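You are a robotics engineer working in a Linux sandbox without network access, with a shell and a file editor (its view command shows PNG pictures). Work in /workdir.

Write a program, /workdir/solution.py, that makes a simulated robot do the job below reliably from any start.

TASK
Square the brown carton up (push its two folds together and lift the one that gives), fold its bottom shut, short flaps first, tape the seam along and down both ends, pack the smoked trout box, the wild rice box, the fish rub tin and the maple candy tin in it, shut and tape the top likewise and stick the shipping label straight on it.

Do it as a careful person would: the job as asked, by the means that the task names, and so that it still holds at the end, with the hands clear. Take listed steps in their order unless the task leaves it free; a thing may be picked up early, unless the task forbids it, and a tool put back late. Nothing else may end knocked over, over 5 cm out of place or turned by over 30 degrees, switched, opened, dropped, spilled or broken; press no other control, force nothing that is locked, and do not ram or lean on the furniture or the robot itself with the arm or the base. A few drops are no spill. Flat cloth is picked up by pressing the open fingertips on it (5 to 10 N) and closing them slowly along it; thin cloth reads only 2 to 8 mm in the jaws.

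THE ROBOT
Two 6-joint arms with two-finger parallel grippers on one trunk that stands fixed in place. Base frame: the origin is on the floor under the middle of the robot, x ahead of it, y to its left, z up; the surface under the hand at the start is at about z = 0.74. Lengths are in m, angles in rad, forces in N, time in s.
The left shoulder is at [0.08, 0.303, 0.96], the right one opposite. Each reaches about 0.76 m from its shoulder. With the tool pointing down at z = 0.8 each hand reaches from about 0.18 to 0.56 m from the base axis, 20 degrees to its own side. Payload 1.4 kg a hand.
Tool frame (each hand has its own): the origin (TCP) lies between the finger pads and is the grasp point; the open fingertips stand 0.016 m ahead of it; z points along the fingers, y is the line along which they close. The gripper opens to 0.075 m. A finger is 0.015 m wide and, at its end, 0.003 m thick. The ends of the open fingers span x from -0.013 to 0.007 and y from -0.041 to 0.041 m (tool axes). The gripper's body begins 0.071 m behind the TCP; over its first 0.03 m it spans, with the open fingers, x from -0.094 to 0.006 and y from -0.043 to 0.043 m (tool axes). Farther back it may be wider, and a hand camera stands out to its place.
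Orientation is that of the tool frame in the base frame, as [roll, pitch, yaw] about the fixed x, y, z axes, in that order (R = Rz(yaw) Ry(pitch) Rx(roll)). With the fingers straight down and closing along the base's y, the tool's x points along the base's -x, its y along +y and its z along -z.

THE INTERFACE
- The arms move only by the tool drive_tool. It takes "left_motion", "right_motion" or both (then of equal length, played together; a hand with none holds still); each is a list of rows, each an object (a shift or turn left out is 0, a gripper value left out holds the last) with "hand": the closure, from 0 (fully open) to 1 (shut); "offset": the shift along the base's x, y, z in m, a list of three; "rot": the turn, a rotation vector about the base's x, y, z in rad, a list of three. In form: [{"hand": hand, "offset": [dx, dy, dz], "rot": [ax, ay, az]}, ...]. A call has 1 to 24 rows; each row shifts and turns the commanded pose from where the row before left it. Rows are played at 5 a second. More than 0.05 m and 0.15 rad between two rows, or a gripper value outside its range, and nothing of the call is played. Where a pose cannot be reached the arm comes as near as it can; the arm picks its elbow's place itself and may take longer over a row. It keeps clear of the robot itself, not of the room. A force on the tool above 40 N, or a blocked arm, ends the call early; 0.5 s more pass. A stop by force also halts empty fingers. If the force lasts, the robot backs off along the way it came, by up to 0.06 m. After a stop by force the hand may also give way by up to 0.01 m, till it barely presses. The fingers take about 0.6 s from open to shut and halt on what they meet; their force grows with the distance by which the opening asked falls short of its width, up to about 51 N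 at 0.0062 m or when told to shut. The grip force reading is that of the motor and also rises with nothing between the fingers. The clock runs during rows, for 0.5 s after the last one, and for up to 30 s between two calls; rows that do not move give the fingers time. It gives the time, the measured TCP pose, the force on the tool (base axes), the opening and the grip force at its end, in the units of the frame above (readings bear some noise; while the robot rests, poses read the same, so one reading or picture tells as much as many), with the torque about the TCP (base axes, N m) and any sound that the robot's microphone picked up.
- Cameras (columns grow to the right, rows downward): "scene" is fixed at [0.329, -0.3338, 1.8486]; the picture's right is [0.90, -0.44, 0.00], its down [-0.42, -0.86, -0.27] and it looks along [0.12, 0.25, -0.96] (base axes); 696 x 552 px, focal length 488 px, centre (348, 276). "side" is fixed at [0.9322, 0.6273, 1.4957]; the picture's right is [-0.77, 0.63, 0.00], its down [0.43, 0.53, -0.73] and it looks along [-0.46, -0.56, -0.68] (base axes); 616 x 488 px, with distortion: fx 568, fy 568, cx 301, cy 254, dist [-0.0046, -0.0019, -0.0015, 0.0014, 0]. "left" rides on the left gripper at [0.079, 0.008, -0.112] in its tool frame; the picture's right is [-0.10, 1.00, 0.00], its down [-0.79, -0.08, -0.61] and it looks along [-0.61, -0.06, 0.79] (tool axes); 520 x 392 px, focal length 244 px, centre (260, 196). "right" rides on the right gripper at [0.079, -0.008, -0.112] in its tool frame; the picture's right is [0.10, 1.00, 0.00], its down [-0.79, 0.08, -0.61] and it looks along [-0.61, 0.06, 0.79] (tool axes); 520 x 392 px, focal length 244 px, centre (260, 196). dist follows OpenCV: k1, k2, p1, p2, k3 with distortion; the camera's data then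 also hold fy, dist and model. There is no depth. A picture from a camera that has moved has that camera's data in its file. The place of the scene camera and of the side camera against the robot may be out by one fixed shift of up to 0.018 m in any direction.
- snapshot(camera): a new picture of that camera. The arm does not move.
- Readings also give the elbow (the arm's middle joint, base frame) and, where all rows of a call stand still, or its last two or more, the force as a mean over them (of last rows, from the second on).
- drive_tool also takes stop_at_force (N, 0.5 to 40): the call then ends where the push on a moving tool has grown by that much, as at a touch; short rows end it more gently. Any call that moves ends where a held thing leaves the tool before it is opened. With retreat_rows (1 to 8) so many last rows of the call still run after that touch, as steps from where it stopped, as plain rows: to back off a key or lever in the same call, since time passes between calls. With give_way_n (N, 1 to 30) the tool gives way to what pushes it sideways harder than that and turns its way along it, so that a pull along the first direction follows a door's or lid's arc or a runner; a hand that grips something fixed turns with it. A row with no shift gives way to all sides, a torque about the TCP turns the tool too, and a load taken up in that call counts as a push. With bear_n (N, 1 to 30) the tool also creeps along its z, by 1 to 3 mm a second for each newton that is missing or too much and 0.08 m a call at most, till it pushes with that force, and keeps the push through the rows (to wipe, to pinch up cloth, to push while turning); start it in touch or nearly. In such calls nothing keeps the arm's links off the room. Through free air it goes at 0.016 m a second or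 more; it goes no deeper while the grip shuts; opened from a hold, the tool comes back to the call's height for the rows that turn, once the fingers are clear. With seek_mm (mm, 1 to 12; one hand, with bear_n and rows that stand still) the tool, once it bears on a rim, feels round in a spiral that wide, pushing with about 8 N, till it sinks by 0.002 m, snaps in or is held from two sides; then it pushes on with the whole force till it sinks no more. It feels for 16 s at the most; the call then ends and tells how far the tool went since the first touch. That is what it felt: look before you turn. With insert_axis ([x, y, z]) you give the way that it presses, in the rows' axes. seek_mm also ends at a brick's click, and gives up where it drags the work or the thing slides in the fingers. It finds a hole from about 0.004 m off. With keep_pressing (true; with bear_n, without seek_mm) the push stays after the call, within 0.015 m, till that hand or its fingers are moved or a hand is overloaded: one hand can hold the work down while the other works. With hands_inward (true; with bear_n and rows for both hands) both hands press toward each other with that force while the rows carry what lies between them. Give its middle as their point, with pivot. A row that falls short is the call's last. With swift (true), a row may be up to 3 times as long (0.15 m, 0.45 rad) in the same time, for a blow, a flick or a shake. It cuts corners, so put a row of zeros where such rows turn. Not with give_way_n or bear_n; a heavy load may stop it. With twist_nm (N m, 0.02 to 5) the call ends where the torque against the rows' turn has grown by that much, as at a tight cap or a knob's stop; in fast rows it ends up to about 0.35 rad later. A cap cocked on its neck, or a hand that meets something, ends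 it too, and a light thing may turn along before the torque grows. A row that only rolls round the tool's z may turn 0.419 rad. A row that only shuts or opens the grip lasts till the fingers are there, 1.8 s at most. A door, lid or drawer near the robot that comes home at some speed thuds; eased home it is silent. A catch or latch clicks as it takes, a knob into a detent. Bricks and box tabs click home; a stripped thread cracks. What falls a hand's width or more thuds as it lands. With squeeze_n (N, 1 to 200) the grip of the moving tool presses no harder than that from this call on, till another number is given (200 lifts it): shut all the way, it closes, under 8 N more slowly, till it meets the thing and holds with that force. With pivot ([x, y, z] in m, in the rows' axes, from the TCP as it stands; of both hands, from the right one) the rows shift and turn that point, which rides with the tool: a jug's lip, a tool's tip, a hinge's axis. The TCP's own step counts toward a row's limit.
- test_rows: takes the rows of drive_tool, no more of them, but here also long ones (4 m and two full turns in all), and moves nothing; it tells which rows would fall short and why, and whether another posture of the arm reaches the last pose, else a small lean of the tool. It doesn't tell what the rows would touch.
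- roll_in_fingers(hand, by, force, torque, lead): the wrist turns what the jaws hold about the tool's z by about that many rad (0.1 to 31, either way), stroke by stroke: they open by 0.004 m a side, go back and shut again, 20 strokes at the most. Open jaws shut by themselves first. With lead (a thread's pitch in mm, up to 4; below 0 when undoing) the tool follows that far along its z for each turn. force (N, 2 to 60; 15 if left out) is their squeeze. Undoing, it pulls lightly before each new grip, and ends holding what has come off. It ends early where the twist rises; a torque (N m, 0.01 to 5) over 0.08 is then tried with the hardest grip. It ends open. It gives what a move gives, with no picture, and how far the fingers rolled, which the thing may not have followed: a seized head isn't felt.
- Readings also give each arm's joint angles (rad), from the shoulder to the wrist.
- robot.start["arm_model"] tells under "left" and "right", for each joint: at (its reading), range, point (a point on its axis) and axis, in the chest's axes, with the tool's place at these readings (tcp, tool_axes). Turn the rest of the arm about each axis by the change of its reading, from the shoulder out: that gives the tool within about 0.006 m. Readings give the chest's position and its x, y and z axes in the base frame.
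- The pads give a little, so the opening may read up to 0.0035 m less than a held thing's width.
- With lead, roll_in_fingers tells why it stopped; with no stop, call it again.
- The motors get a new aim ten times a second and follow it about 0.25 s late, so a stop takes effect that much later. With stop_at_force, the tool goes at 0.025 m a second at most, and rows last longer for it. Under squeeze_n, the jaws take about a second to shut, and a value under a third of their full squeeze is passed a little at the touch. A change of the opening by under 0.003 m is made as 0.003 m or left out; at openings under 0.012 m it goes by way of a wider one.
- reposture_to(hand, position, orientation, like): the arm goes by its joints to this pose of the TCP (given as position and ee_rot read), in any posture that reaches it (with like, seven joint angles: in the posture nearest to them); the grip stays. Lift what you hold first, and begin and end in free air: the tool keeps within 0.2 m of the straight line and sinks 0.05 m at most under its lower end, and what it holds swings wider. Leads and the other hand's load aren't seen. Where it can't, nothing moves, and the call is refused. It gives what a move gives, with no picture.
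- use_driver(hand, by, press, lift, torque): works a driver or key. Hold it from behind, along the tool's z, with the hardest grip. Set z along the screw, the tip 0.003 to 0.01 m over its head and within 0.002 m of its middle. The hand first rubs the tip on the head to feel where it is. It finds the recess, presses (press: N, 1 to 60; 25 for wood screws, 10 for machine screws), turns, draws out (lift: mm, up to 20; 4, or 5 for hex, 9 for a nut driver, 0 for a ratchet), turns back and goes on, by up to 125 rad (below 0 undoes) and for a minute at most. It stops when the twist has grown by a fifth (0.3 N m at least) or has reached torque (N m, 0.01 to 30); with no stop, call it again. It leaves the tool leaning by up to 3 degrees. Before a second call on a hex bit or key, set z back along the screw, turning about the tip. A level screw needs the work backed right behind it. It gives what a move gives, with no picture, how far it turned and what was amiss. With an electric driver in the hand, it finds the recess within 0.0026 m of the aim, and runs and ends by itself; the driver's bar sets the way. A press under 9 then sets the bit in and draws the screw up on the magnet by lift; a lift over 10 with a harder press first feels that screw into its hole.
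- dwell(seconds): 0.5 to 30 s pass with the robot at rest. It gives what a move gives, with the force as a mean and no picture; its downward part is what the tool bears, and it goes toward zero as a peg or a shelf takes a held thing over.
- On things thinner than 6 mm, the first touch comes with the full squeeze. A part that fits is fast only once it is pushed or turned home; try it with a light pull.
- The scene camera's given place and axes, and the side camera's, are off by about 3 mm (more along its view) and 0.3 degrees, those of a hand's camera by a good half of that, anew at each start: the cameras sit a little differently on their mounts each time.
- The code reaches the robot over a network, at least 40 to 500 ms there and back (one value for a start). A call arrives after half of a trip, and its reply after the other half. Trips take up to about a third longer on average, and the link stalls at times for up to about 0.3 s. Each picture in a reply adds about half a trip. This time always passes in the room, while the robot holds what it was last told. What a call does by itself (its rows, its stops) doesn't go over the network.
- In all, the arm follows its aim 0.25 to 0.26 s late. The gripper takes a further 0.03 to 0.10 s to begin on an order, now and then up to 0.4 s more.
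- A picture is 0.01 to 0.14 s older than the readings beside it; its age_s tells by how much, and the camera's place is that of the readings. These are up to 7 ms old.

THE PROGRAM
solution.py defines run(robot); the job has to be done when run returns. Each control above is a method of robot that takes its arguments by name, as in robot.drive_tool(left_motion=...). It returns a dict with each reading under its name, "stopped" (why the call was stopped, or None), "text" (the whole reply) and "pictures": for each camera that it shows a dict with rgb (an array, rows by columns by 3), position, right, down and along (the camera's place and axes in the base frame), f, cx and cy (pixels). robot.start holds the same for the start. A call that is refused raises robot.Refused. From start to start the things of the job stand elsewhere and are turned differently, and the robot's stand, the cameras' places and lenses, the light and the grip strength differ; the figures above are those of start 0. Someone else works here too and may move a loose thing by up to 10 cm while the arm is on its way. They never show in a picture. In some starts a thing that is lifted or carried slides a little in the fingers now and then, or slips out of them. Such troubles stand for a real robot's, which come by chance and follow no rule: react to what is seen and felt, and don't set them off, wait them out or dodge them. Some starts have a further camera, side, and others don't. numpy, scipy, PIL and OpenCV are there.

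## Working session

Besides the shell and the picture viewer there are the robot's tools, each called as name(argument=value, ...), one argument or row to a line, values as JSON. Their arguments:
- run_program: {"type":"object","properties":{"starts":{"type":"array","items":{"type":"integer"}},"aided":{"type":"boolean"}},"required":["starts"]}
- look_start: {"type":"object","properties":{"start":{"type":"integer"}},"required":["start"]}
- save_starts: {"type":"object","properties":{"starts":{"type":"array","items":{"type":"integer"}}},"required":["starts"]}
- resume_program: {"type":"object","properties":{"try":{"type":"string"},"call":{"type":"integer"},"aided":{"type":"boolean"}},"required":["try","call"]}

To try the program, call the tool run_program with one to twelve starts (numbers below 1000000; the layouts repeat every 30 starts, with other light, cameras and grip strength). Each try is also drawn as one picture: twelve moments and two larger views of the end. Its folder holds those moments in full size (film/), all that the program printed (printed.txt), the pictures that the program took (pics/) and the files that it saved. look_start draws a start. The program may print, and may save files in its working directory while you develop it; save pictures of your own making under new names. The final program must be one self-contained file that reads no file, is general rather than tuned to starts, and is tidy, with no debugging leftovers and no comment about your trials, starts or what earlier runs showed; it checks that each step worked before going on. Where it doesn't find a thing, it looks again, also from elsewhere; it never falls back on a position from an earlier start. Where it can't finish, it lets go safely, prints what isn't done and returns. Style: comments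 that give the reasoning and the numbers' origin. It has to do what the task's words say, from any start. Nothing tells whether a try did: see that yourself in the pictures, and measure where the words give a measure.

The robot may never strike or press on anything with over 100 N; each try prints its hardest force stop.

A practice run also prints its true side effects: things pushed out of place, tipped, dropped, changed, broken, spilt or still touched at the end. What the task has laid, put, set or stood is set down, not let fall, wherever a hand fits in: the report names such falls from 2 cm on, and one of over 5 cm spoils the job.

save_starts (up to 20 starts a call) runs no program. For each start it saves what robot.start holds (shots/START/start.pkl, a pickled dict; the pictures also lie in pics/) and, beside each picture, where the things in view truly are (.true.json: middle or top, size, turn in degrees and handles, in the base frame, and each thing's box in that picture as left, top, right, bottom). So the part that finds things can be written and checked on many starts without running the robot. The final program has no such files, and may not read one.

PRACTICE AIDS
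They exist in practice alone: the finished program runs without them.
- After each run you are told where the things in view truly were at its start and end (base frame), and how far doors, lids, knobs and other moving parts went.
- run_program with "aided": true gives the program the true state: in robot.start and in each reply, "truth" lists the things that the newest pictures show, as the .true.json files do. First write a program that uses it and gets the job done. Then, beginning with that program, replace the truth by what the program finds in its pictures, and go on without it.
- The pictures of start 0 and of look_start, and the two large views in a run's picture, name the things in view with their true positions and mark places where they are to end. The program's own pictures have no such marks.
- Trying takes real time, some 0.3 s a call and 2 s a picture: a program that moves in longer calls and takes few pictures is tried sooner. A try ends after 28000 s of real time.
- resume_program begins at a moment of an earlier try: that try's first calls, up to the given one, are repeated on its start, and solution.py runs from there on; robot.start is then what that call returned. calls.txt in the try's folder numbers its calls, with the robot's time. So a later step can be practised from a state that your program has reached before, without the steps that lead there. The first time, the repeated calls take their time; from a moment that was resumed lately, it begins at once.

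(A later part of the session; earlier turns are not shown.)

```bash
cd /workdir && cat parts/00* parts/10* parts/40* parts/45*
```

```text
"""Square up a carton, shut and tape its bottom, pack it, shut and tape its top, and label it.

Lengths are in m, forces in N, headings and tilts in degrees, joint angles in rad.
A carton's heading h is the direction across it: ahead(h) points to its far long
wall and ahead(h + 90) along the seam, to the robot's left.
"""
import itertools
import math
import re
from collections import namedtuple

import cv2
import numpy as np
from scipy import ndimage, optimize

# ---------------------------------------------------------------- geometry

X, Y, Z = np.eye(3)
ZERO = np.zeros(3)
SIDE = {"left": 1, "right": -1}
TABLE = 0.74


class Failed(Exception):
    """A step did not work."""


class Stopped(Failed):
    """The robot stopped an arm."""


def vec(*values):
    return np.array(values, float)


def norm(v):
    return float(np.linalg.norm(v))


def unit(v):
    return v / np.linalg.norm(v)


def at_height(p, z):
    return vec(p[0], p[1], z)


def ahead(heading):
    a = math.radians(heading)
    return vec(math.cos(a), math.sin(a), 0)


def heading_of(v):
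    return math.degrees(math.atan2(v[1], v[0]))


def wrap(angle, period=360):
    return (angle + period / 2) % period - period / 2


def spin(rotation_vector):
    return cv2.Rodrigues(np.asarray(rotation_vector, float))[0]


def rotvec(R):
    return cv2.Rodrigues(R)[0].ravel()


def turn(axis, degrees):
    return spin(axis * math.radians(degrees))


def frame(z, x):
    """Axes with the given z, and with x as near to the given x as can be."""
    z = unit(z)
    x = unit(x - z * (x @ z))
    return np.stack([x, np.cross(z, x), z], 1)


DOWN = frame(-Z, -X)


def down(yaw=0, pitch=0, roll=0):
    """Fingers down, their tips leaning by pitch towards ahead(yaw) and by roll to its left."""
    return turn(Z, yaw) @ turn(X, roll) @ turn(Y, -pitch) @ DOWN


def tip_at(p, R, x=0.0, y=0.0):
    """The TCP that brings the point (x, y) of the fingers' ends, 0.016 ahead of it, to p."""
    return p - R @ vec(x, y, 0.016)


def closure(opening):
    return 1 - opening / 0.075


# ---------------------------------------------------------------- kinematics

# The chain of robot.start["arm_model"], with the upper arm upright and the rest pointing ahead
# at zero. Its third joint is fixed, which leaves six. Each link is the one after its joint.
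JOINT_AXES = (Z, Y, Y, Y, Z, X)
LINKS = (vec(0.02, 0, 0), vec(0, 0, 0.264), vec(0.245, 0, 0.06), vec(0.074, 0, 0), ZERO,
         vec(0.1663, 0, -0.044))
TOOL_AT_ZERO = frame(X, -Z)
LOWEST = vec(-2.5, -1.536, -1.536, -1.536, -1.536, -2.059)
HIGHEST = vec(2.5, 2.059, 1.483, 1.536, 1.536, 2.059)
STRETCH = 0.514  # from shoulder to wrist, with the elbow 0.2 rad short of straight
CAMERA = vec(0.087, 0, -0.122)  # in the tool frame: its housing, a ball of 0.017 m
PLATE_EDGE = 0.16  # the plate that bears the arms ends here; it spans y = +-0.45 at z = 0.85


def shoulder(hand):
    return vec(0.06, 0.3 * SIDE[hand], 0.96)


def chain(hand, q):
    """The TCP, the tool's axes, and a point and the direction of each joint's axis."""
    p, R, points, axes = shoulder(hand), np.eye(3), [], []
    for angle, axis, link in zip(q, JOINT_AXES, LINKS):
        points.append(p)
        axes.append(R @ axis)
        R = R @ spin(axis * angle)
        p = p + R @ link
    return p, R @ TOOL_AT_ZERO, np.array(points), np.array(axes)


def forward(hand, q):
    return chain(hand, q)[:2]


def inverse(hand, p, R):
    """Joint angles for a pose, or for the nearest at full stretch; and the reach that is to spare."""
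    M = R @ TOOL_AT_ZERO.T
    x, y, z = p - M @ LINKS[5] - shoulder(hand)
    azimuth = math.atan2(y, x)
    M = spin(-Z * azimuth) @ M
    pitch = math.atan2(-M[2, 0], M[0, 0])
    out = math.hypot(x, y) - LINKS[0][0] - LINKS[3][0] * math.cos(pitch)
    up = z + LINKS[3][0] * math.sin(pitch)
    upper, fore = LINKS[1][2], math.hypot(*LINKS[2])
    distance = math.hypot(out, up)
    bend = math.acos(max(-1, (min(distance, STRETCH) ** 2 - upper ** 2 - fore ** 2) / (2 * upper * fore)))
    lift = math.atan2(out, up) - math.atan2(fore * math.sin(bend), upper + fore * math.cos(bend))
    elbow = bend - math.atan2(LINKS[2][0], LINKS[2][2])
    q = vec(azimuth, lift, elbow, wrap(pitch - lift - elbow, 2 * math.pi),
            math.asin(max(-1, min(1, M[1, 0]))), math.atan2(-M[1, 2], M[1, 1]))
    return q, STRETCH - distance


def joint_torques(hand, q, forces):
    """The joints' torques from forces, given as (place in the tool's frame, force)."""
    p, R, points, axes = chain(hand, q)
    return sum((np.cross(p + R @ place - points, force) * axes).sum(1) for place, force in forces)


# ---------------------------------------------------------------- finding things

# Where a thing is: its reference point on the table and its heading.
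Place = namedtuple("Place", "p heading")
Good = namedtuple("Good", "name colour length width height")
TROUT = Good("smoked trout box", "red", 0.12, 0.052, 0.028)
RICE = Good("wild rice box", "green", 0.10, 0.05, 0.036)
FISH_RUB = Good("fish rub tin", "yellow", 0.053, 0.053, 0.039)
MAPLE = Good("maple candy tin", "blue", 0.053, 0.053, 0.039)
GOODS = (TROUT, RICE, FISH_RUB, MAPLE)

# The carton: half its length and width, the height of its walls, the depth of its flaps.
HALF_L, HALF_W, WALL, FLAP = 0.11, 0.08, 0.101, 0.08
FLAT_HALF = (WALL / 2 + FLAP, HALF_L + HALF_W)

# The gun lying on its side, from its handle's middle, with x towards the roller.
GUN_AXIS = TABLE + 0.029
ROLL, ROLLER = vec(0.131, 0.027, 0), vec(0.238, -0.033, 0)
LABEL_HEIGHT = TABLE + 0.075


def log_colours(view, blur=1.0):
    """Logarithms turn a change of light into a mere offset. The 8 calms the grain in the dark."""
    return np.log(cv2.GaussianBlur(view.rgb.astype(np.float32), (0, 0), blur) + 8)


class Colours:
    """A view's colours against the blue table's, which takes out the cast and the exposure."""

    def __init__(self, view):
        logs = log_colours(view, 0.7)
        x, y = np.meshgrid(np.linspace(0.33, 0.75, 40), np.linspace(-0.62, 0.62, 100))
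        table = sample(logs, view.project(np.stack([x, y, 0 * x + TABLE], -1))).reshape(-1, 3)
        table = table[(table[:, 2] - table[:, 0] > 0.1) & (table[:, 0] > math.log(50))]
        logs -= np.median(table, 0) if len(table) else np.median(logs, (0, 1))
        warm, light = logs[..., 0] - logs[..., 2], logs.mean(-1)
        green = logs[..., 1] - (logs[..., 0] + logs[..., 2]) / 2
        self.light = light
        # Each bound lies between the two colours that it parts. Grey is at a warmth of 0.25.
        table = (np.abs(warm) < 0.13) & (np.abs(green) < 0.06) & (np.abs(light + 0.15) < 0.45)
        # White print on blue blends to the table's colour, but only in thin lines.
        self.table = cv2.morphologyEx(table.astype(np.uint8), cv2.MORPH_OPEN, np.ones((5, 5), np.uint8)) > 0
        # Glare pales a colour but leaves its hue: red is at 5 degrees, the tape roll 30, the
        # carton 33, yellow 45, green 123 and blue -142. The table has a fullness of 0.22.
        r, g, b = np.moveaxis(np.exp(logs + vec(-0.125, 0, 0.125)), -1, 0)
        hue = np.degrees(np.arctan2(math.sqrt(3) * (g - b), 2 * r - g - b))
        full = 1 - np.minimum(np.minimum(r, g), b) / np.maximum(np.maximum(r, g), b)
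        self.blue = (np.abs(hue + 142) < 20) & (full > 0.33)
        self.red = (np.abs(hue) < 17) & (full > 0.35)
        self.green = (np.abs(hue - 120) < 45) & (full > 0.12) & (light > -1.1)
        self.yellow = (np.abs(hue - 50) < 10) & (full > 0.5)
        self.tan = (np.abs(hue - 30) < 10) & (full > 0.28)
        self.orange = self.tan & (full > 0.56)
        self.brown = self.tan & ~self.orange
        self.white = (light > 0.33) & (warm < 0.48)
        self.dark = (light < -0.1) & (warm > 0.1) & (warm < 0.5) & (np.abs(green) < 0.08)


def sample(image, pixels):
    pixels = pixels.astype(np.float32)
    return cv2.remap(image.astype(np.float32), pixels[..., 0], pixels[..., 1], cv2.INTER_LINEAR)


def block(half_x, half_y, bottom, top):
    return np.array(list(itertools.product((-half_x, half_x), (-half_y, half_y), (bottom, top))))


def drum(radius, bottom, top):
    return np.array([at_height(ahead(a) * radius, z) for a in range(0, 360, 24) for z in (bottom, top)])


def is_tin(good):
    return good.length == good.width


def shape_of(good):
    """A shape is a list of convex solids, each given by its corners."""
    if is_tin(good):
        return [drum(good.width / 2, 0, good.height)]
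    return [block(good.length / 2, good.width / 2, 0, good.height)]


GUN_SHAPE = [block(0.066, 0.012, 0.016, 0.042) + X * 0.005, drum(0.055, 0.005, 0.053) + ROLL]
LABEL_SHAPE = [block(0.057, 0.038, LABEL_HEIGHT - TABLE, LABEL_HEIGHT - TABLE)]
FEEDER_PLAN = LABEL_SHAPE + [block(0.06, 0.062, 0, 0) + X * 0.026]
FLAT_SHAPE = [block(*FLAT_HALF, 0.001, 0.01)]


def placed(shape, x, y, heading):
    R = turn(Z, heading)
    return [solid @ R.T + (x, y, TABLE) for solid in shape]


def put(shape, place):
    return placed(shape, *place.p[:2], place.heading)


def outline(view, solids):
    """The solids' picture: a window of the view, and how much of each pixel in it they cover."""
    pixels = [np.clip(view.project(solid), -2000, 2000) for solid in solids]
    size = view.rgb.shape[1::-1]
    low = np.clip(np.vstack(pixels).min(0) - 1, 0, np.subtract(size, 1)).astype(int)
    high = np.clip(np.vstack(pixels).max(0) + 3, low + 1, size).astype(int)
    mask = np.zeros((high - low)[::-1], np.uint8)
    for corners in pixels:
        cv2.fillConvexPoly(mask, cv2.convexHull(((corners - low) * 16).astype(np.int32)), 255, cv2.LINE_AA, 4)
    return np.s_[low[1]:high[1], low[0]:high[0]], mask * np.float32(1 / 255)


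def covered(view, image, solids):
    window, mask = outline(view, solids)
    return float((image[window] * mask).sum())


def share(view, image, solids):
    """The mean of an image over the solids, counting what is outside the view as nothing."""
    whole = max(cv2.contourArea(cv2.convexHull(view.project(solid).astype(np.float32))) for solid in solids)
    return covered(view, image, solids) / max(outline(view, solids)[1].sum(), whole, 1)


def climb(score, start, steps, halvings=5):
    """Pattern search for a maximum, in ever smaller steps."""
    best, value = np.array(start, float), score(start)
    for size in 0.5 ** np.arange(halvings):
        for _ in range(30):
            before = value
            for step in np.vstack([np.diag(steps), -np.diag(steps)]) * size:
                trial = score(best + step)
                if trial > value:
                    best, value = best + step, trial
            if value == before:
                break
    return best, value


def fit_shape(view, evidence, shape, seed, headings):
    """The place near seed where the shape covers most evidence, tried from several headings."""
    evidence = cv2.GaussianBlur(evidence.astype(np.float32), (0, 0), 1.0)

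    def score(pose):
        return covered(view, evidence, placed(shape, *pose))

    starts = sorted(((*seed(heading)[:2], heading) for heading in headings), key=score)[-2:]
    (x, y, heading), _ = max((climb(score, start, (0.008, 0.008, 6)) for start in starts), key=lambda r: r[1])
    return Place(vec(x, y, TABLE), heading)


def blobs(view, mask, z, least, gap=0.012):
    """The middles at height z of a mask's patches on the table, largest first. least is in m2."""
    pixel = norm(view.p - view.on_plane(view.centre, z)) / view.f
    near = cv2.dilate(mask.astype(np.uint8), np.ones((int(gap / pixel) + 1,) * 2, np.uint8))
    count, labels = cv2.connectedComponents(near)
    points = view.on_plane(np.c_[columns, rows], z)
    inside = (np.abs(points[:, 0] - 0.5) < 0.33) & (np.abs(points[:, 1]) < 0.8)
    points, labels = points[inside], labels[rows, columns][inside]
    areas = np.bincount(labels, (np.linalg.norm(points - view.p, axis=1) / view.f) ** 2, count)
    return [points[labels == k].mean(0) for k in np.argsort(-areas) if areas[k] > least]


def spot_good(view, good, gun):
    colours = Colours(view)
    own = getattr(colours, good.colour)
    # The print and the lid's rim count a little; what belongs to other things counts against.
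    evidence = np.where(own, 1, np.where(colours.table | colours.brown, -1, np.where(colours.dark, 0, 0.6)))
    shape = shape_of(good)
    for middle in blobs(view, own, TABLE + good.height * 0.8, 0.0003)[:5]:
        place = fit_shape(view, evidence, shape, lambda _: middle, [0] if is_tin(good) else range(0, 180, 15))
        solids = put(shape, place)
        if (share(view, own, solids) > 0.15 and share(view, evidence, solids) > 0.5
                and not (good is MAPLE and belongs_to_gun(view, colours, place, gun))):
            return place
    return None


def belongs_to_gun(view, colours, place, gun):
    """The gun is as blue as the maple tin. But its hub lies in the roll, and its handle is longer."""
    tin, = shape_of(MAPLE)
    inner, outer = put([tin], place), put([tin * (1.7, 1.7, 1)], place)
    local = turn(Z, -gun.heading) @ (place.p - gun.p)
    return (norm(local - ROLL) < 0.06 or abs(local[0]) < 0.08 and abs(local[1]) < 0.025
            or share(view, colours.orange, outer) > 0.12
            or covered(view, colours.blue, outer) > 1.3 * covered(view, colours.blue, inner))


def spot_gun(view):
    """By the blue hub in its roll of tape, and the blue handle beside that."""
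    colours = Colours(view)
    evidence = np.where(colours.orange | colours.blue, 1, np.where(colours.table, -1, np.where(colours.brown, 0, 0.3)))
    for middle in blobs(view, colours.blue, TABLE + 0.055, 0.0008, gap=0.002)[:5]:
        if share(view, colours.tan, placed([drum(0.052, 0.053, 0.053)], *middle[:2], 0)) > 0.2:
            place = fit_shape(view, evidence, GUN_SHAPE, lambda h: middle - turn(Z, h) @ ROLL, range(-180, 180, 6))
            handle, roll = put(GUN_SHAPE, place)
            if (share(view, colours.blue, [handle]) > 0.15 and share(view, colours.table, [handle]) < 0.25
                    and share(view, colours.tan | colours.blue, [roll]) > 0.6):
                return place
    return None


def spot_label(view):
    """Its heading points along it away from the robot: the end that stands out is the near one."""
    colours = Colours(view)
    for middle in blobs(view, colours.white, LABEL_HEIGHT, 0.003, gap=0.004)[:6]:
        # Close the print, which is thinner than 12 mm.
        size = int(0.012 * view.f / norm(middle - view.p)) // 2 * 2 + 1
        paper = cv2.morphologyEx(colours.white.astype(np.uint8), cv2.MORPH_CLOSE, np.ones((size, size), np.uint8))
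        place = fit_shape(view, paper * 2.0 - 1, LABEL_SHAPE, lambda _: middle, range(-90, 90, 15))
        inner, outer = (put([LABEL_SHAPE[0] * (k, k, 1)], place) for k in (1, 1.4))
        # It is the one white patch of just its size that has the black feeder around it.
        if (share(view, paper, inner) > 0.85 and covered(view, paper, outer) < 1.12 * covered(view, paper, inner)
                and share(view, colours.dark, outer) > 0.12):
            return Place(place.p, wrap(place.heading, 180))
    return None


def table_in_view(view, colours):
    """The pixels that have the table behind them. The floor around it is as brown as the carton."""
    mask = np.zeros(colours.table.shape, np.uint8)
    patches, count = ndimage.label(colours.table)
    if count:
        sizes = np.bincount(patches[colours.table])
        rows, columns = np.nonzero(sizes[patches] > 0.05 * sizes.max())
        cv2.fillConvexPoly(mask, cv2.convexHull(np.c_[columns, rows].astype(np.int32)), 1)
    return mask > 0


def spot_flat(view):
    """The flat carton's middle, headed so that its short upper panel is on the left."""
    colours = Colours(view)
    card = colours.brown & table_in_view(view, colours)
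    evidence = np.where(colours.table, -1, card)
    solid = cv2.erode(card.astype(np.uint8), np.ones((7, 7), np.uint8)) > 0
    for middle in blobs(view, solid, TABLE + 0.01, 0.02)[:2]:
        place = fit_shape(view, evidence, FLAT_SHAPE, lambda _: middle, range(-90, 90, 10))
        if share(view, evidence, put(FLAT_SHAPE, place)) > 0.5:
            # The slots between the upper flaps are dark lines 0.03 m to the left of the middle.
            def slots(heading):
                grid = np.array([[(x, y, 0.01) for x in (-0.115, -0.1, -0.085, -0.07, 0.07, 0.085, 0.1, 0.115)]
                                 for y in np.arange(0.02, 0.041, 0.001)])
                lines = sample(colours.light, view.project(placed([grid], *place.p[:2], heading)[0]))
                return (lines - np.median(lines, 0)).mean(1).min()

            return Place(place.p, wrap(min((place.heading, place.heading + 180), key=slots)))
    return None


def carton_evidence(view):
    """Card in any light counts for the carton and bare table against it; the rest may hide either."""
    colours = Colours(view)
    return np.where(colours.table, -1.0, colours.tan * table_in_view(view, colours))


def lying_tube(slant):
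    """Squared up and still lying; slant is the short walls' angle from the table."""
    foot = block(FLAT_HALF[0], HALF_L + 0.002, 0, 0)
    return [np.vstack([foot, foot + turn(X, -slant) @ Y * -2 * HALF_W + Z * 0.004])]


def standing(rim, angles, skew=0.0):
    """The walls up to the rim, and the near, far, right and left flaps, folded in by angles."""
    sides = ((-X, HALF_W, HALF_L), (X, HALF_W, HALF_L), (-Y, HALF_L, HALF_W), (Y, HALF_L, HALF_W))
    solids = []
    for (out, distance, half), angle in zip(sides, angles):
        hinge = out * (distance + 0.001) + np.outer((-half, half), np.cross(Z, out)) + Z * (rim - TABLE)
        a = math.radians(angle)
        solids.append(np.vstack([hinge, hinge * (1, 1, 0)]))
        solids.append(np.vstack([hinge, hinge + FLAP * (Z * math.cos(a) - out * math.sin(a))]))
    if rim < TABLE + WALL + FLAP / 2:  # upright, it has its bottom
        solids.append(block(HALF_W, HALF_L, 0, 0.008))
    return [solid + np.outer(solid[:, 0], Y) * math.radians(skew) for solid in solids]


def shut(top):
    return [block(HALF_W + 0.002, HALF_L + 0.002, 0, top - TABLE)]


def fit_carton(view, shape, guess, extras=(), spreads=(), reach=0.12):
    """Fit shape(*extras) near the guess. Each extra may stray by about its spread.

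    Returns the place, the extras, and the share of the outline that is card less that which is table.
    """
    evidence = cv2.GaussianBlur(carton_evidence(view).astype(np.float32), (0, 0), 1.0)
    pixel = norm(view.p - guess.p) / view.f

    def score(x):
        strain = (((x[3:] - np.array(extras)) / spreads) ** 2).sum() if extras else 0
        return covered(view, evidence, placed(shape(*x[3:]), *x[:3])) * pixel ** 2 - 2e-5 * strain

    shifts = np.arange(-reach, reach + 0.001, 0.03)
    starts = [vec(guess.p[0] + dx, guess.p[1] + dy, guess.heading, *extras) for dx in shifts for dy in shifts]
    x, _ = climb(score, max(starts, key=score), (0.012, 0.012, 6, *spreads), halvings=6)
    return Place(vec(*x[:2], TABLE), x[2]), x[3:], share(view, evidence, placed(shape(*x[3:]), *x[:3]))


def lookout_over(hand, p):
    """A pose, above all that stands on the table, from which the hand's camera sees p."""
    out = at_height(p - shoulder(hand), 0)
    reach = np.clip(norm(out) - 0.08, 0.2, 0.36)
    pitch = math.degrees(math.atan2(norm(out) - reach, 1.0 - TABLE))
    return Way(at_height(shoulder(hand) + unit(out) * reach, 1.0), down(heading_of(out), pitch), 0)


def find(rig, what, spot, hand, near=(), view=None):
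    """Look from above; failing that, with the hand's camera, where it was and over its side."""
    found = spot(view or rig.look())
    others = [vec(x, y * SIDE[hand], TABLE) for x, y in ((0.45, 0.45), (0.3, 0.35), (0.6, 0.3), (0.35, 0.6))]
    for p in [*near, *others]:
        if not found:
            rig.travel(**{hand: rig.arms[hand].swing(lookout_over(hand, p)) + [Way(), Way()]})
            found = spot(rig.look(hand))
    rig.park(hand)
    if not found:
        raise Failed(f"the {what} is nowhere to be seen")
    return found


def still_there(rig, shape, place, camera="scene"):
    """Whatever hides part of a thing, bare table shows in its outline only if it was moved.

    Glare can look like table, so a place at which the thing was then found again is trusted.
    """
    if any(norm(place.p - p) < 0.006 for p in rig.doubted):
        return True
    view = rig.look(camera)
    if share(view, Colours(view).table, put(shape, place)) < 0.12:
        return True
    rig.doubted.append(place.p)
    return False
```

```bash
cd /workdir && cat parts/50* parts/60*
```

```text
# ---------------------------------------------------------------- room on the table

CELL = 0.005
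GRID = np.stack(np.meshgrid(np.arange(0.1, 0.9, CELL), np.arange(-0.85, 0.85, CELL), TABLE, indexing="ij"), -1)[:, :, 0]

# Where the carton is worked on: the places at which both arms reach all that each step needs.
FLAT_AT = Place(vec(0.42, 0.02, TABLE), 0)
STAND_AT = Place(vec(0.43, 0.02, TABLE), 0)
SHUT_AT = Place(vec(0.45, -0.105, TABLE), 5)
FOLDED_AT = Place(vec(0.442, -0.108, TABLE), -4)  # folding the long flaps may push it this far
TURNED_AT = Place(vec(0.41, -0.05, TABLE), 4)
PACK_AT = Place(vec(0.40, 0.02, TABLE), 0)
GOODS_FROM_Y = 0.29  # to the right of this the left hand works low over the table

GUN_MASS, GUN_WEIGHT = vec(0.115, 0.005, 0), 4.2  # from how far the arm sags under it
TAPING_GRIP = 0.055  # from the handle's middle towards the roll
GUN_PLAN = GUN_SHAPE + [np.vstack([drum(0.018, 0, 0) + ROLLER, block(0.03, 0.035, 0, 0) + (0.09, 0.02, 0)])]
# Discs (x, y, radius) that cover the gun and the open fingers at its handle, and the hand above them.
GUN_DISCS = [(-0.05, 0, 0.014), (-0.02, 0, 0.014), (0.035, 0.028, 0.014), (0.035, -0.028, 0.014),
             (0.06, 0.03, 0.02), (*ROLL[:2], 0.056), (0.2, -0.01, 0.028), (*ROLLER[:2], 0.018)]
GUN_HAND_DISCS = [(-0.01, 0, 0.055), (0.05, 0, 0.05), (0.137, 0, 0.02), (-0.06, 0, 0.02)]


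def cells(points):
    return np.clip(np.round((points - GRID[0, 0])[..., :2] / CELL).astype(int), 0, np.subtract(GRID.shape[:2], 1))


def footprint(solids):
    mask = np.zeros(GRID.shape[:2], np.uint8)
    for solid in solids:
        cv2.fillConvexPoly(mask, cv2.convexHull(cells(solid)[:, ::-1].astype(np.int32)), 1)
    return mask > 0


def gaps_to(mask):
    """Each cell's distance from a mask; below zero inside it."""
    return (ndimage.distance_transform_edt(~mask) - ndimage.distance_transform_edt(mask)) * CELL


def room(gaps, p, heading, discs):
    """The least gap that discs leave when placed at p, or at each of many points p."""
    R = turn(Z, heading)
    return np.min([gaps[tuple(np.moveaxis(cells(p + R @ vec(x, y, 0)), -1, 0))] - r for x, y, r in discs], 0)


class Bench:
    """The table's extent, what stands fixed on it, and where the loose things were last seen."""

    def __init__(self, views, flat, gun, label, goods):
        self.flat, self.gun, self.label, self.goods = flat, gun, label, goods
        self.gun_home, self.stand, self.carton = gun, None, None
        votes = 0
        for view in views:
            # From afar a hand camera would take the blue wall behind the table's edge for table.
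            near = np.linalg.norm(GRID - view.p, axis=-1) < 0.6
            votes += sample(Colours(view).table, view.project(GRID)) * (near if view.hand else 2)
        bare = ndimage.binary_opening(votes >= 2, iterations=2)
        loose = gaps_to(footprint(put(FLAT_SHAPE, flat) + put(GUN_PLAN, gun) + self.solids_of_goods())) < 0.025
        patches, _ = ndimage.label(bare | loose)
        top = footprint([GRID[bare & (patches == np.argmax(np.bincount(patches[bare])))]])
        self.fixed = ndimage.binary_opening(top & ~bare & ~loose, iterations=3) | footprint(put(FEEDER_PLAN, label))
        self.inside = gaps_to(~top)

    def solids_of_goods(self, but=None):
        return [put(shape_of(good), place)[0] for good, place in self.goods.items() if good is not but]

    def gaps(self, solids):
        return gaps_to(self.fixed | footprint(solids))

    def flat_moves(self):
        """The slides that take the flat carton to its place: (from, to, heading of the two hands).

        The hands stay left and right of it, within 50 degrees, so a large turn goes in parts.
        """
        place, moves = self.flat, []
        while not moves or abs(place.heading) > 1e-6:
            hands = wrap(place.heading, 90)
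            heading = wrap(place.heading + np.clip(-place.heading, -50 - hands, 50 - hands))
            p = FLAT_AT.p
            if abs(heading) > 1e-6:  # keep its corners' circle clear, and its middle on the table
                choices = FLAT_AT.p + np.outer(np.arange(-0.1, 0.06, 0.01), X)
                spare = np.minimum(room(self.gaps([]), choices, 0, [(0, 0, math.hypot(*FLAT_HALF))]),
                                   room(self.inside, choices, 0, [(0, 0, 0.12)]))
                p = choices[np.argmax(spare)]
            moves.append((place, Place(p, heading), hands))
            place = moves[-1][1]
        return moves

    def flat_sweep(self):
        """What the flat carton, and the fingers at its edges, pass over on those slides."""
        solids = []
        for start, end, hands in self.flat_moves():
            half = half_between_hands(start, hands)
            for f in np.linspace(0, 1, 9):
                p, change = start.p + (end.p - start.p) * f, wrap(end.heading - start.heading) * f
                solids += put(FLAT_SHAPE, Place(p, start.heading + change))
                solids += put([block(0.04, half + 0.045, 0, 0)], Place(p, hands + change))
        return solids

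    def gun_stand(self, arm):
        """Where to lay the gun so that it is out of the way and can be held from either end.

        Taping needs the hand turned half round from how it first reaches the gun. The wrist has
        both turns only when the gun lies across the arm.
        """
        at_work = put(shut(TABLE), SHUT_AT) + put(shut(TABLE), FOLDED_AT)
        low, high = self.gaps(self.flat_sweep() + at_work), gaps_to(footprint(at_work))
        high = np.minimum(high, GRID[..., 0] - PLATE_EDGE + 0.015)
        points = GRID[:90:2, 20:160:2].reshape(-1, 3)
        choices = []
        for heading in range(-120, -39, 5):
            # The wrist's motor stands out from the hand, away from the shoulder, at the rim's height.
            wrist = points + ahead(heading) * (TAPING_GRIP + LINKS[5][2])
            out = (wrist - shoulder("right")) * (1, 1, 0)
            motor = wrist + 0.06 * out / np.linalg.norm(out, axis=1, keepdims=True)
            spare = np.min([room(low, points, heading, GUN_DISCS),
                            room(high, points, heading, GUN_HAND_DISCS) - 0.005,
                            room(high, motor, heading, [(0, 0, 0.04)]),
                            room(self.inside, points, heading, [(*GUN_MASS[:2], 0.02), (*ROLLER[:2], -0.01)])], 0)
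            # More than 25 mm of room gains nothing; then nearer to the seam's start is better.
            merit = np.minimum(spare, 0.025) - 0.02 * np.linalg.norm(points - (0.27, -0.25, TABLE), axis=1)
            choices += [(m, Place(p, heading)) for m, p in zip(merit, points) if m > -0.01]
        for _, place in sorted(choices, key=lambda choice: -choice[0]):
            holds = [gun_hold(place, taping) for taping in (False, True)]
            if min(arm.margin(p + Z * lift, R) for p, R in holds for lift in (0, 0.1)) > 0.06:
                return place
        raise Failed("there is no room to lay the gun ready")


def half_between_hands(flat, hands):
    """From the flat carton's middle to the edges that hands of this heading push on."""
    return FLAT_HALF[1] if abs(wrap(flat.heading - hands, 180)) < 45 else FLAT_HALF[0]


def gun_hold(place, taping, pitch=12):
    """The tool on the gun's handle, as near to the heavy roll as the fingers' shape allows."""
    p = at_height(place.p, GUN_AXIS + 0.002)
    if taping:
        return p + ahead(place.heading) * TAPING_GRIP, down(place.heading + 180)
    return p + ahead(place.heading) * 0.03, down(place.heading, pitch)


# How a good is held: the tool's yaw against the good's heading, its pitch, and how far the TCP is
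# short of the good's middle and under its top.
Hold = namedtuple("Hold", "yaw pitch short sink")

# In the carton the camera's stalk rests over a flap's edge, so the TCP gets no lower than 0.802.
# The goods are therefore held by their very top, and the boxes by their near end, far end down.
PACKING_HOLDS = {TROUT: (18, 0.045, -0.005), RICE: (0, 0.035, -0.001), FISH_RUB: (4, 0, -0.005), MAPLE: (4, 0, -0.005)}


def holds_of(good, place, packing):
    """The ways to hold a good, each with a cost for being less sure."""
    if is_tin(good):
        yaws = [(yaw - place.heading, abs(yaw) / 30) for yaw in range(-90, 91, 10)]
    else:  # closing on a box turns it into line
        yaws = [(end + off, abs(off)) for end in (0, 180) for off in ([0] if packing else (0, -12, 12, -25, 25, -35, 35))]
    if packing:
        return [(Hold(yaw, *PACKING_HOLDS[good]), cost) for yaw, cost in yaws]
    return [(Hold(yaw, pitch, short, 0.004), cost + pitch / 4 + short * 200) for yaw, cost in yaws
            for pitch in range(0, 59, 4) for short in ([0] if is_tin(good) else (0, 0.015, 0.03))]


def tool_on(good, place, hold):
    yaw = place.heading + hold.yaw
    return at_height(place.p - ahead(place.heading + round(hold.yaw / 180) * 180) * hold.short,
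                     TABLE + good.height - hold.sink), down(yaw, hold.pitch)


def room_for_hold(arm, gaps, good, place, hold):
    """The least gap around the open fingers and a low camera; -1 if out of the arm's reach."""
    p, R = tool_on(good, place, hold)
    camera = p + R @ CAMERA
    if arm.margin(p, R) < 0.04 or camera[2] < TABLE + 0.022:
        return -1
    discs = [(x, y, 0.008) for x in (-0.01, 0.015) for y in (-0.042, 0.042)]
    if camera[2] < TABLE + 0.065:
        discs.append((-norm((camera - p)[:2]), 0, 0.02))
    return room(gaps, p, place.heading + hold.yaw, discs)


def best_hold(arm, bench, good, place, packing):
    gaps = bench.gaps(bench.solids_of_goods(but=good))
    rated = [(min(spare, 0.01) * 1000 - cost, hold) for hold, cost in holds_of(good, place, packing)
             for spare in [room_for_hold(arm, gaps, good, place, hold)] if spare > (0.002 if packing else -0.006)]
    return max(rated, key=lambda pair: pair[0])[1] if rated else None


def discs_of(good):
    reach = (good.length - good.width) / 2
    return [(x, 0, good.width * (0.5 if is_tin(good) else 0.6)) for x in (-reach, 0, reach)]


def spot_for(arm, bench, good, hold, keep_out):
    """A free place, beyond keep_out, that this hold reaches and from which the good can be packed."""
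    others = bench.gaps(bench.solids_of_goods(but=good))
    zone = np.minimum(keep_out, bench.inside)
    points = GRID[::2, ::2].reshape(-1, 3)
    points = points[np.linalg.norm((points - shoulder("left"))[:, :2], axis=1) < 0.5]
    choices = []
    for heading in (0, 30, -30, 60):
        # 25 mm beside a good leave room for an open finger.
        spare = np.minimum(room(zone, points, heading, discs_of(good)) + 0.02, room(others, points, heading, discs_of(good)))
        merit = np.minimum(spare, 0.04) - 0.02 * np.linalg.norm(points - (0.4, 0.36, TABLE), axis=1) - abs(heading) * 2e-5
        choices += [(m, Place(p, heading)) for m, s, p in zip(merit, spare, points) if s > 0.025]
    for _, place in sorted(choices, key=lambda choice: -choice[0]):
        holds = (hold._replace(yaw=0), Hold(0, *PACKING_HOLDS[good]))
        # With 15 mm of reach to spare, as it will not come down just there.
        farther = Place(place.p + unit(at_height(place.p - shoulder("left"), 0)) * 0.015, place.heading)
        if min(room_for_hold(arm, others, good, at, h) for h in holds for at in (place, farther)) > 0.003:
            return place
    raise Failed(f"there is no room to set the {good.name} aside")


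# ---------------------------------------------------------------- making room

def survey(rig):
    """Calibrate, and find the things of the job and the free parts of the table."""
    views = calibrate(rig)
    view = rig.look()
    flat = find(rig, "carton", spot_flat, "left", [FLAT_AT.p], view)
    gun = find(rig, "tape gun", spot_gun, "right", view=view)
    label = find(rig, "shipping label", spot_label, "right", view=view)
    goods = {good: find(rig, good.name, lambda v: spot_good(v, good, gun), "left", view=view) for good in GOODS}
    return Bench(views, flat, gun, label, goods)


def take_gun(rig, bench, taping, goal=None):
    """Grip the gun and lift it. With a goal, in a way that can also lay it there."""
    arm = rig.right
    for _ in range(6):
        rig.park("right")
        bench.gun = find(rig, "tape gun", spot_gun, "right", [bench.gun.p])
        if taping and not lies_at(bench.gun, bench.stand):
            move_gun(rig, bench, bench.stand)
        margins = {pitch: min(0.15, *(arm.margin(*gun_hold(at, taping, pitch)) for at in (bench.gun, goal or bench.gun)))
                   for pitch in range(12, 41, 4)}
        pitch = max(margins, key=margins.get)
        if margins[pitch] < -0.05:
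            raise Failed("the tape gun is out of reach")
        p, R = gun_hold(bench.gun, taping, pitch)
        rig.travel(right=arm.swing(arm.raised(p + Z * 0.17, R, closure(0.055))) + [arm.raised(p + Z * 0.07, R)])
        rig.settle("right")
        if still_there(rig, GUN_SHAPE, bench.gun, "right") and rig.reach(right=Way(p, R)):
            rig.move(right=Way(grip=1))
            if has_gun(rig):
                arm.carry(at_height(bench.gun.p, GUN_AXIS) + turn(Z, bench.gun.heading) @ GUN_MASS, GUN_WEIGHT)
                arm.origin = (p, R)
                rig.move(right=[arm.raised(p + Z * 0.04, R), arm.raised(p + Z * 0.14, R)], step=0.02)
                if has_gun(rig):
                    return pitch
            let_go(rig, "right", 0.055)
        rig.move(right=arm.rise(0.95))
    raise Failed("the tape gun could not be taken")


def has_gun(rig):
    return 0.017 < rig.right.opening < 0.028  # its handle is 0.024 wide, and the pads give


def let_go(rig, hand, opening):
    """Take the weight off the arm first, or it would spring up as the fingers open."""
    arm = rig.arms[hand]
    arm.load, arm.contact, arm.origin = (ZERO, 0.0), FINGERTIPS, None
    rig.move(**{hand: Way(push=ZERO)})
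    rig.move(**{hand: Way(grip=closure(opening))})


def set_down(rig, hand, p, R, opening, over=0.14):
    """Bring what the hand holds over the pose p, R, lower it there, let go and withdraw."""
    arm = rig.arms[hand]
    rig.move(**{hand: [arm.raised(p + Z * over, R), arm.raised(p + Z * 0.03, R)]})
    rig.settle(hand)
    rig.move(**{hand: Way(p - Z * 0.002, R)}, step=0.012)
    let_go(rig, hand, opening)
    rig.move(**{hand: [arm.raised(p + Z * 0.05, R), arm.raised(p + Z * 0.17, R)]})


def lies_at(place, goal):
    return norm(place.p - goal.p) < 0.02 and abs(wrap(place.heading - goal.heading)) < 8


def move_gun(rig, bench, goal):
    for _ in range(3):
        pitch = take_gun(rig, bench, False, goal)
        set_down(rig, "right", *gun_hold(goal, False, pitch), 0.055)
        rig.park("right")
        bench.gun = find(rig, "tape gun", spot_gun, "right", [goal.p])
        if lies_at(bench.gun, goal):
            return
    raise Failed("the tape gun could not be laid in its place")


def lay_gun_ready(rig, bench):
    bench.stand = bench.gun_stand(rig.right)
    move_gun(rig, bench, bench.stand)


def look_at_goods(rig, bench):
    rig.park(*SIDE)
    view = rig.look()
    for good, last in bench.goods.items():
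        bench.goods[good] = find(rig, good.name, lambda v: spot_good(v, good, bench.gun), "left", [last.p], view)


def take_good(rig, bench, good, hold):
    """Grip the good where it was last seen and lift it; say whether that worked."""
    arm, place = rig.left, bench.goods[good]
    p, R = tool_on(good, place, hold)
    over = p - R[:, 2] * 0.05 + Z * 0.03
    rig.travel(left=arm.swing(arm.raised(at_height(over, 0.95), R, 0)) + [arm.raised(over, R)])
    rig.settle("left")
    if (still_there(rig, shape_of(good), place, "left")
            and rig.reach(left=[arm.raised(p - R[:, 2] * 0.02 + Z * 0.015, R), Way(p, R)])):
        rig.move(left=Way(grip=1))
        if has_good(rig, good):
            arm.carry(place.p, 1.0)  # each weighs about 4 oz
            arm.origin = (p, R)
            rig.move(left=[arm.raised(over, R), arm.raised(at_height(over, 0.88), R)], step=0.02)
            if has_good(rig, good):
                return True
        let_go(rig, "left", 0.075)
    rig.move(left=arm.rise(0.95))
    return False


def has_good(rig, good):
    return -0.006 < rig.left.opening - good.width < 0.003


def set_goods_aside(rig, bench, keep_out):
    """Move each good that is in the way, or that cannot be packed from where it lies."""
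    for _ in range(14):
        look_at_goods(rig, bench)
        awkward = [good for good, place in bench.goods.items()
                   if room(keep_out, place.p, place.heading, discs_of(good)) < -0.005
                   or not best_hold(rig.left, bench, good, place, True)]
        if not awkward:
            return
        # The nearest first: a steep hand reaching past them would touch them with its camera.
        awkward.sort(key=lambda good: norm(bench.goods[good].p - shoulder("left")))
        holds = [(good, best_hold(rig.left, bench, good, bench.goods[good], False)) for good in awkward]
        good, hold = next((pair for pair in holds if pair[1]), holds[0])
        if not hold:
            raise Failed(f"the {good.name} is out of reach")
        goal = spot_for(rig.left, bench, good, hold, keep_out)
        if take_good(rig, bench, good, hold):
            set_down(rig, "left", *tool_on(good, goal, hold._replace(yaw=0)), 0.075, over=0.1)
            bench.goods[good] = goal
    raise Failed("the goods could not be set aside")


def clear_table(rig, bench):
    set_goods_aside(rig, bench, np.minimum(gaps_to(footprint(bench.flat_sweep())) - 0.01, GRID[..., 1] - GOODS_FROM_Y))


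def at_edges(rig, middle, heading, half, forward_by, up=0.0, push=0.0):
    """Both hands' shut fingers upright at opposite edges. The card is so low that they must brush the table."""
    ways = {}
    for hand, side in SIDE.items():
        out = ahead(heading + 90) * side
        p = middle + ahead(heading) * forward_by + out * half + Z * up
        R = down(heading, 0, -8 * side)
        R = rig.arms[hand].leaned(tip_at(p, R), R)
        ways[hand] = Way(tip_at(p, R, 0.002), R, 1, -out * push - Z * (0 if up else 1.2))
    return ways


def together(*steps):
    return {hand: [ways[hand] for ways in steps] for hand in SIDE}


def slide_flat(rig, start, end, hands):
    """Clamp the flat carton between the fingertips, too lightly to open it, and slide it."""
    half, change = half_between_hands(start, hands) + 0.003, wrap(end.heading - start.heading)
    # The hands' cameras point at the robot, so the fingers keep 0.3 m from it as far as they can.
    nearest = min(start.p[0] - half * abs(ahead(hands)[1]), end.p[0] - half * abs(ahead(hands + change)[1]))
    forward_by = np.clip(0.3 - nearest, 0, 0.08)

    def fingers(f, gap=0.0, up=0.0, push=0.0):
        return at_edges(rig, start.p + (end.p - start.p) * f, hands + change * f, half + gap, forward_by, up, push)

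    above = fingers(0, 0.015, 0.15)
    rig.travel(**{hand: rig.arms[hand].swing(above[hand]) for hand in SIDE})
    rig.move(**fingers(0, 0.015, 0.018))
    rig.settle(*SIDE)
    if still_there(rig, FLAT_SHAPE, start):
        rig.move(**together(fingers(0, 0.012, 0.003), fingers(0, 0.008), fingers(0), fingers(0, push=2), fingers(0, push=4)), step=0.005)
        rig.move(**together(*(fingers(f, push=4) for f in np.linspace(0, 1, 7)[1:])), step=0.012, swivel=0.06)
        rig.move(**together(fingers(1), fingers(1, 0.012, 0.012)), step=0.01)
    rig.travel(**{hand: arm.rise(0.92) for hand, arm in rig.arms.items()})


def place_flat(rig, bench):
    for _ in range(7):
        rig.park(*SIDE)
        bench.flat = find(rig, "carton", spot_flat, "left", [bench.flat.p])
        if norm(bench.flat.p - FLAT_AT.p) < 0.02 and abs(bench.flat.heading) < 5:
            return
        slide_flat(rig, *bench.flat_moves()[0])
    raise Failed("the flat carton could not be slid into place")
```

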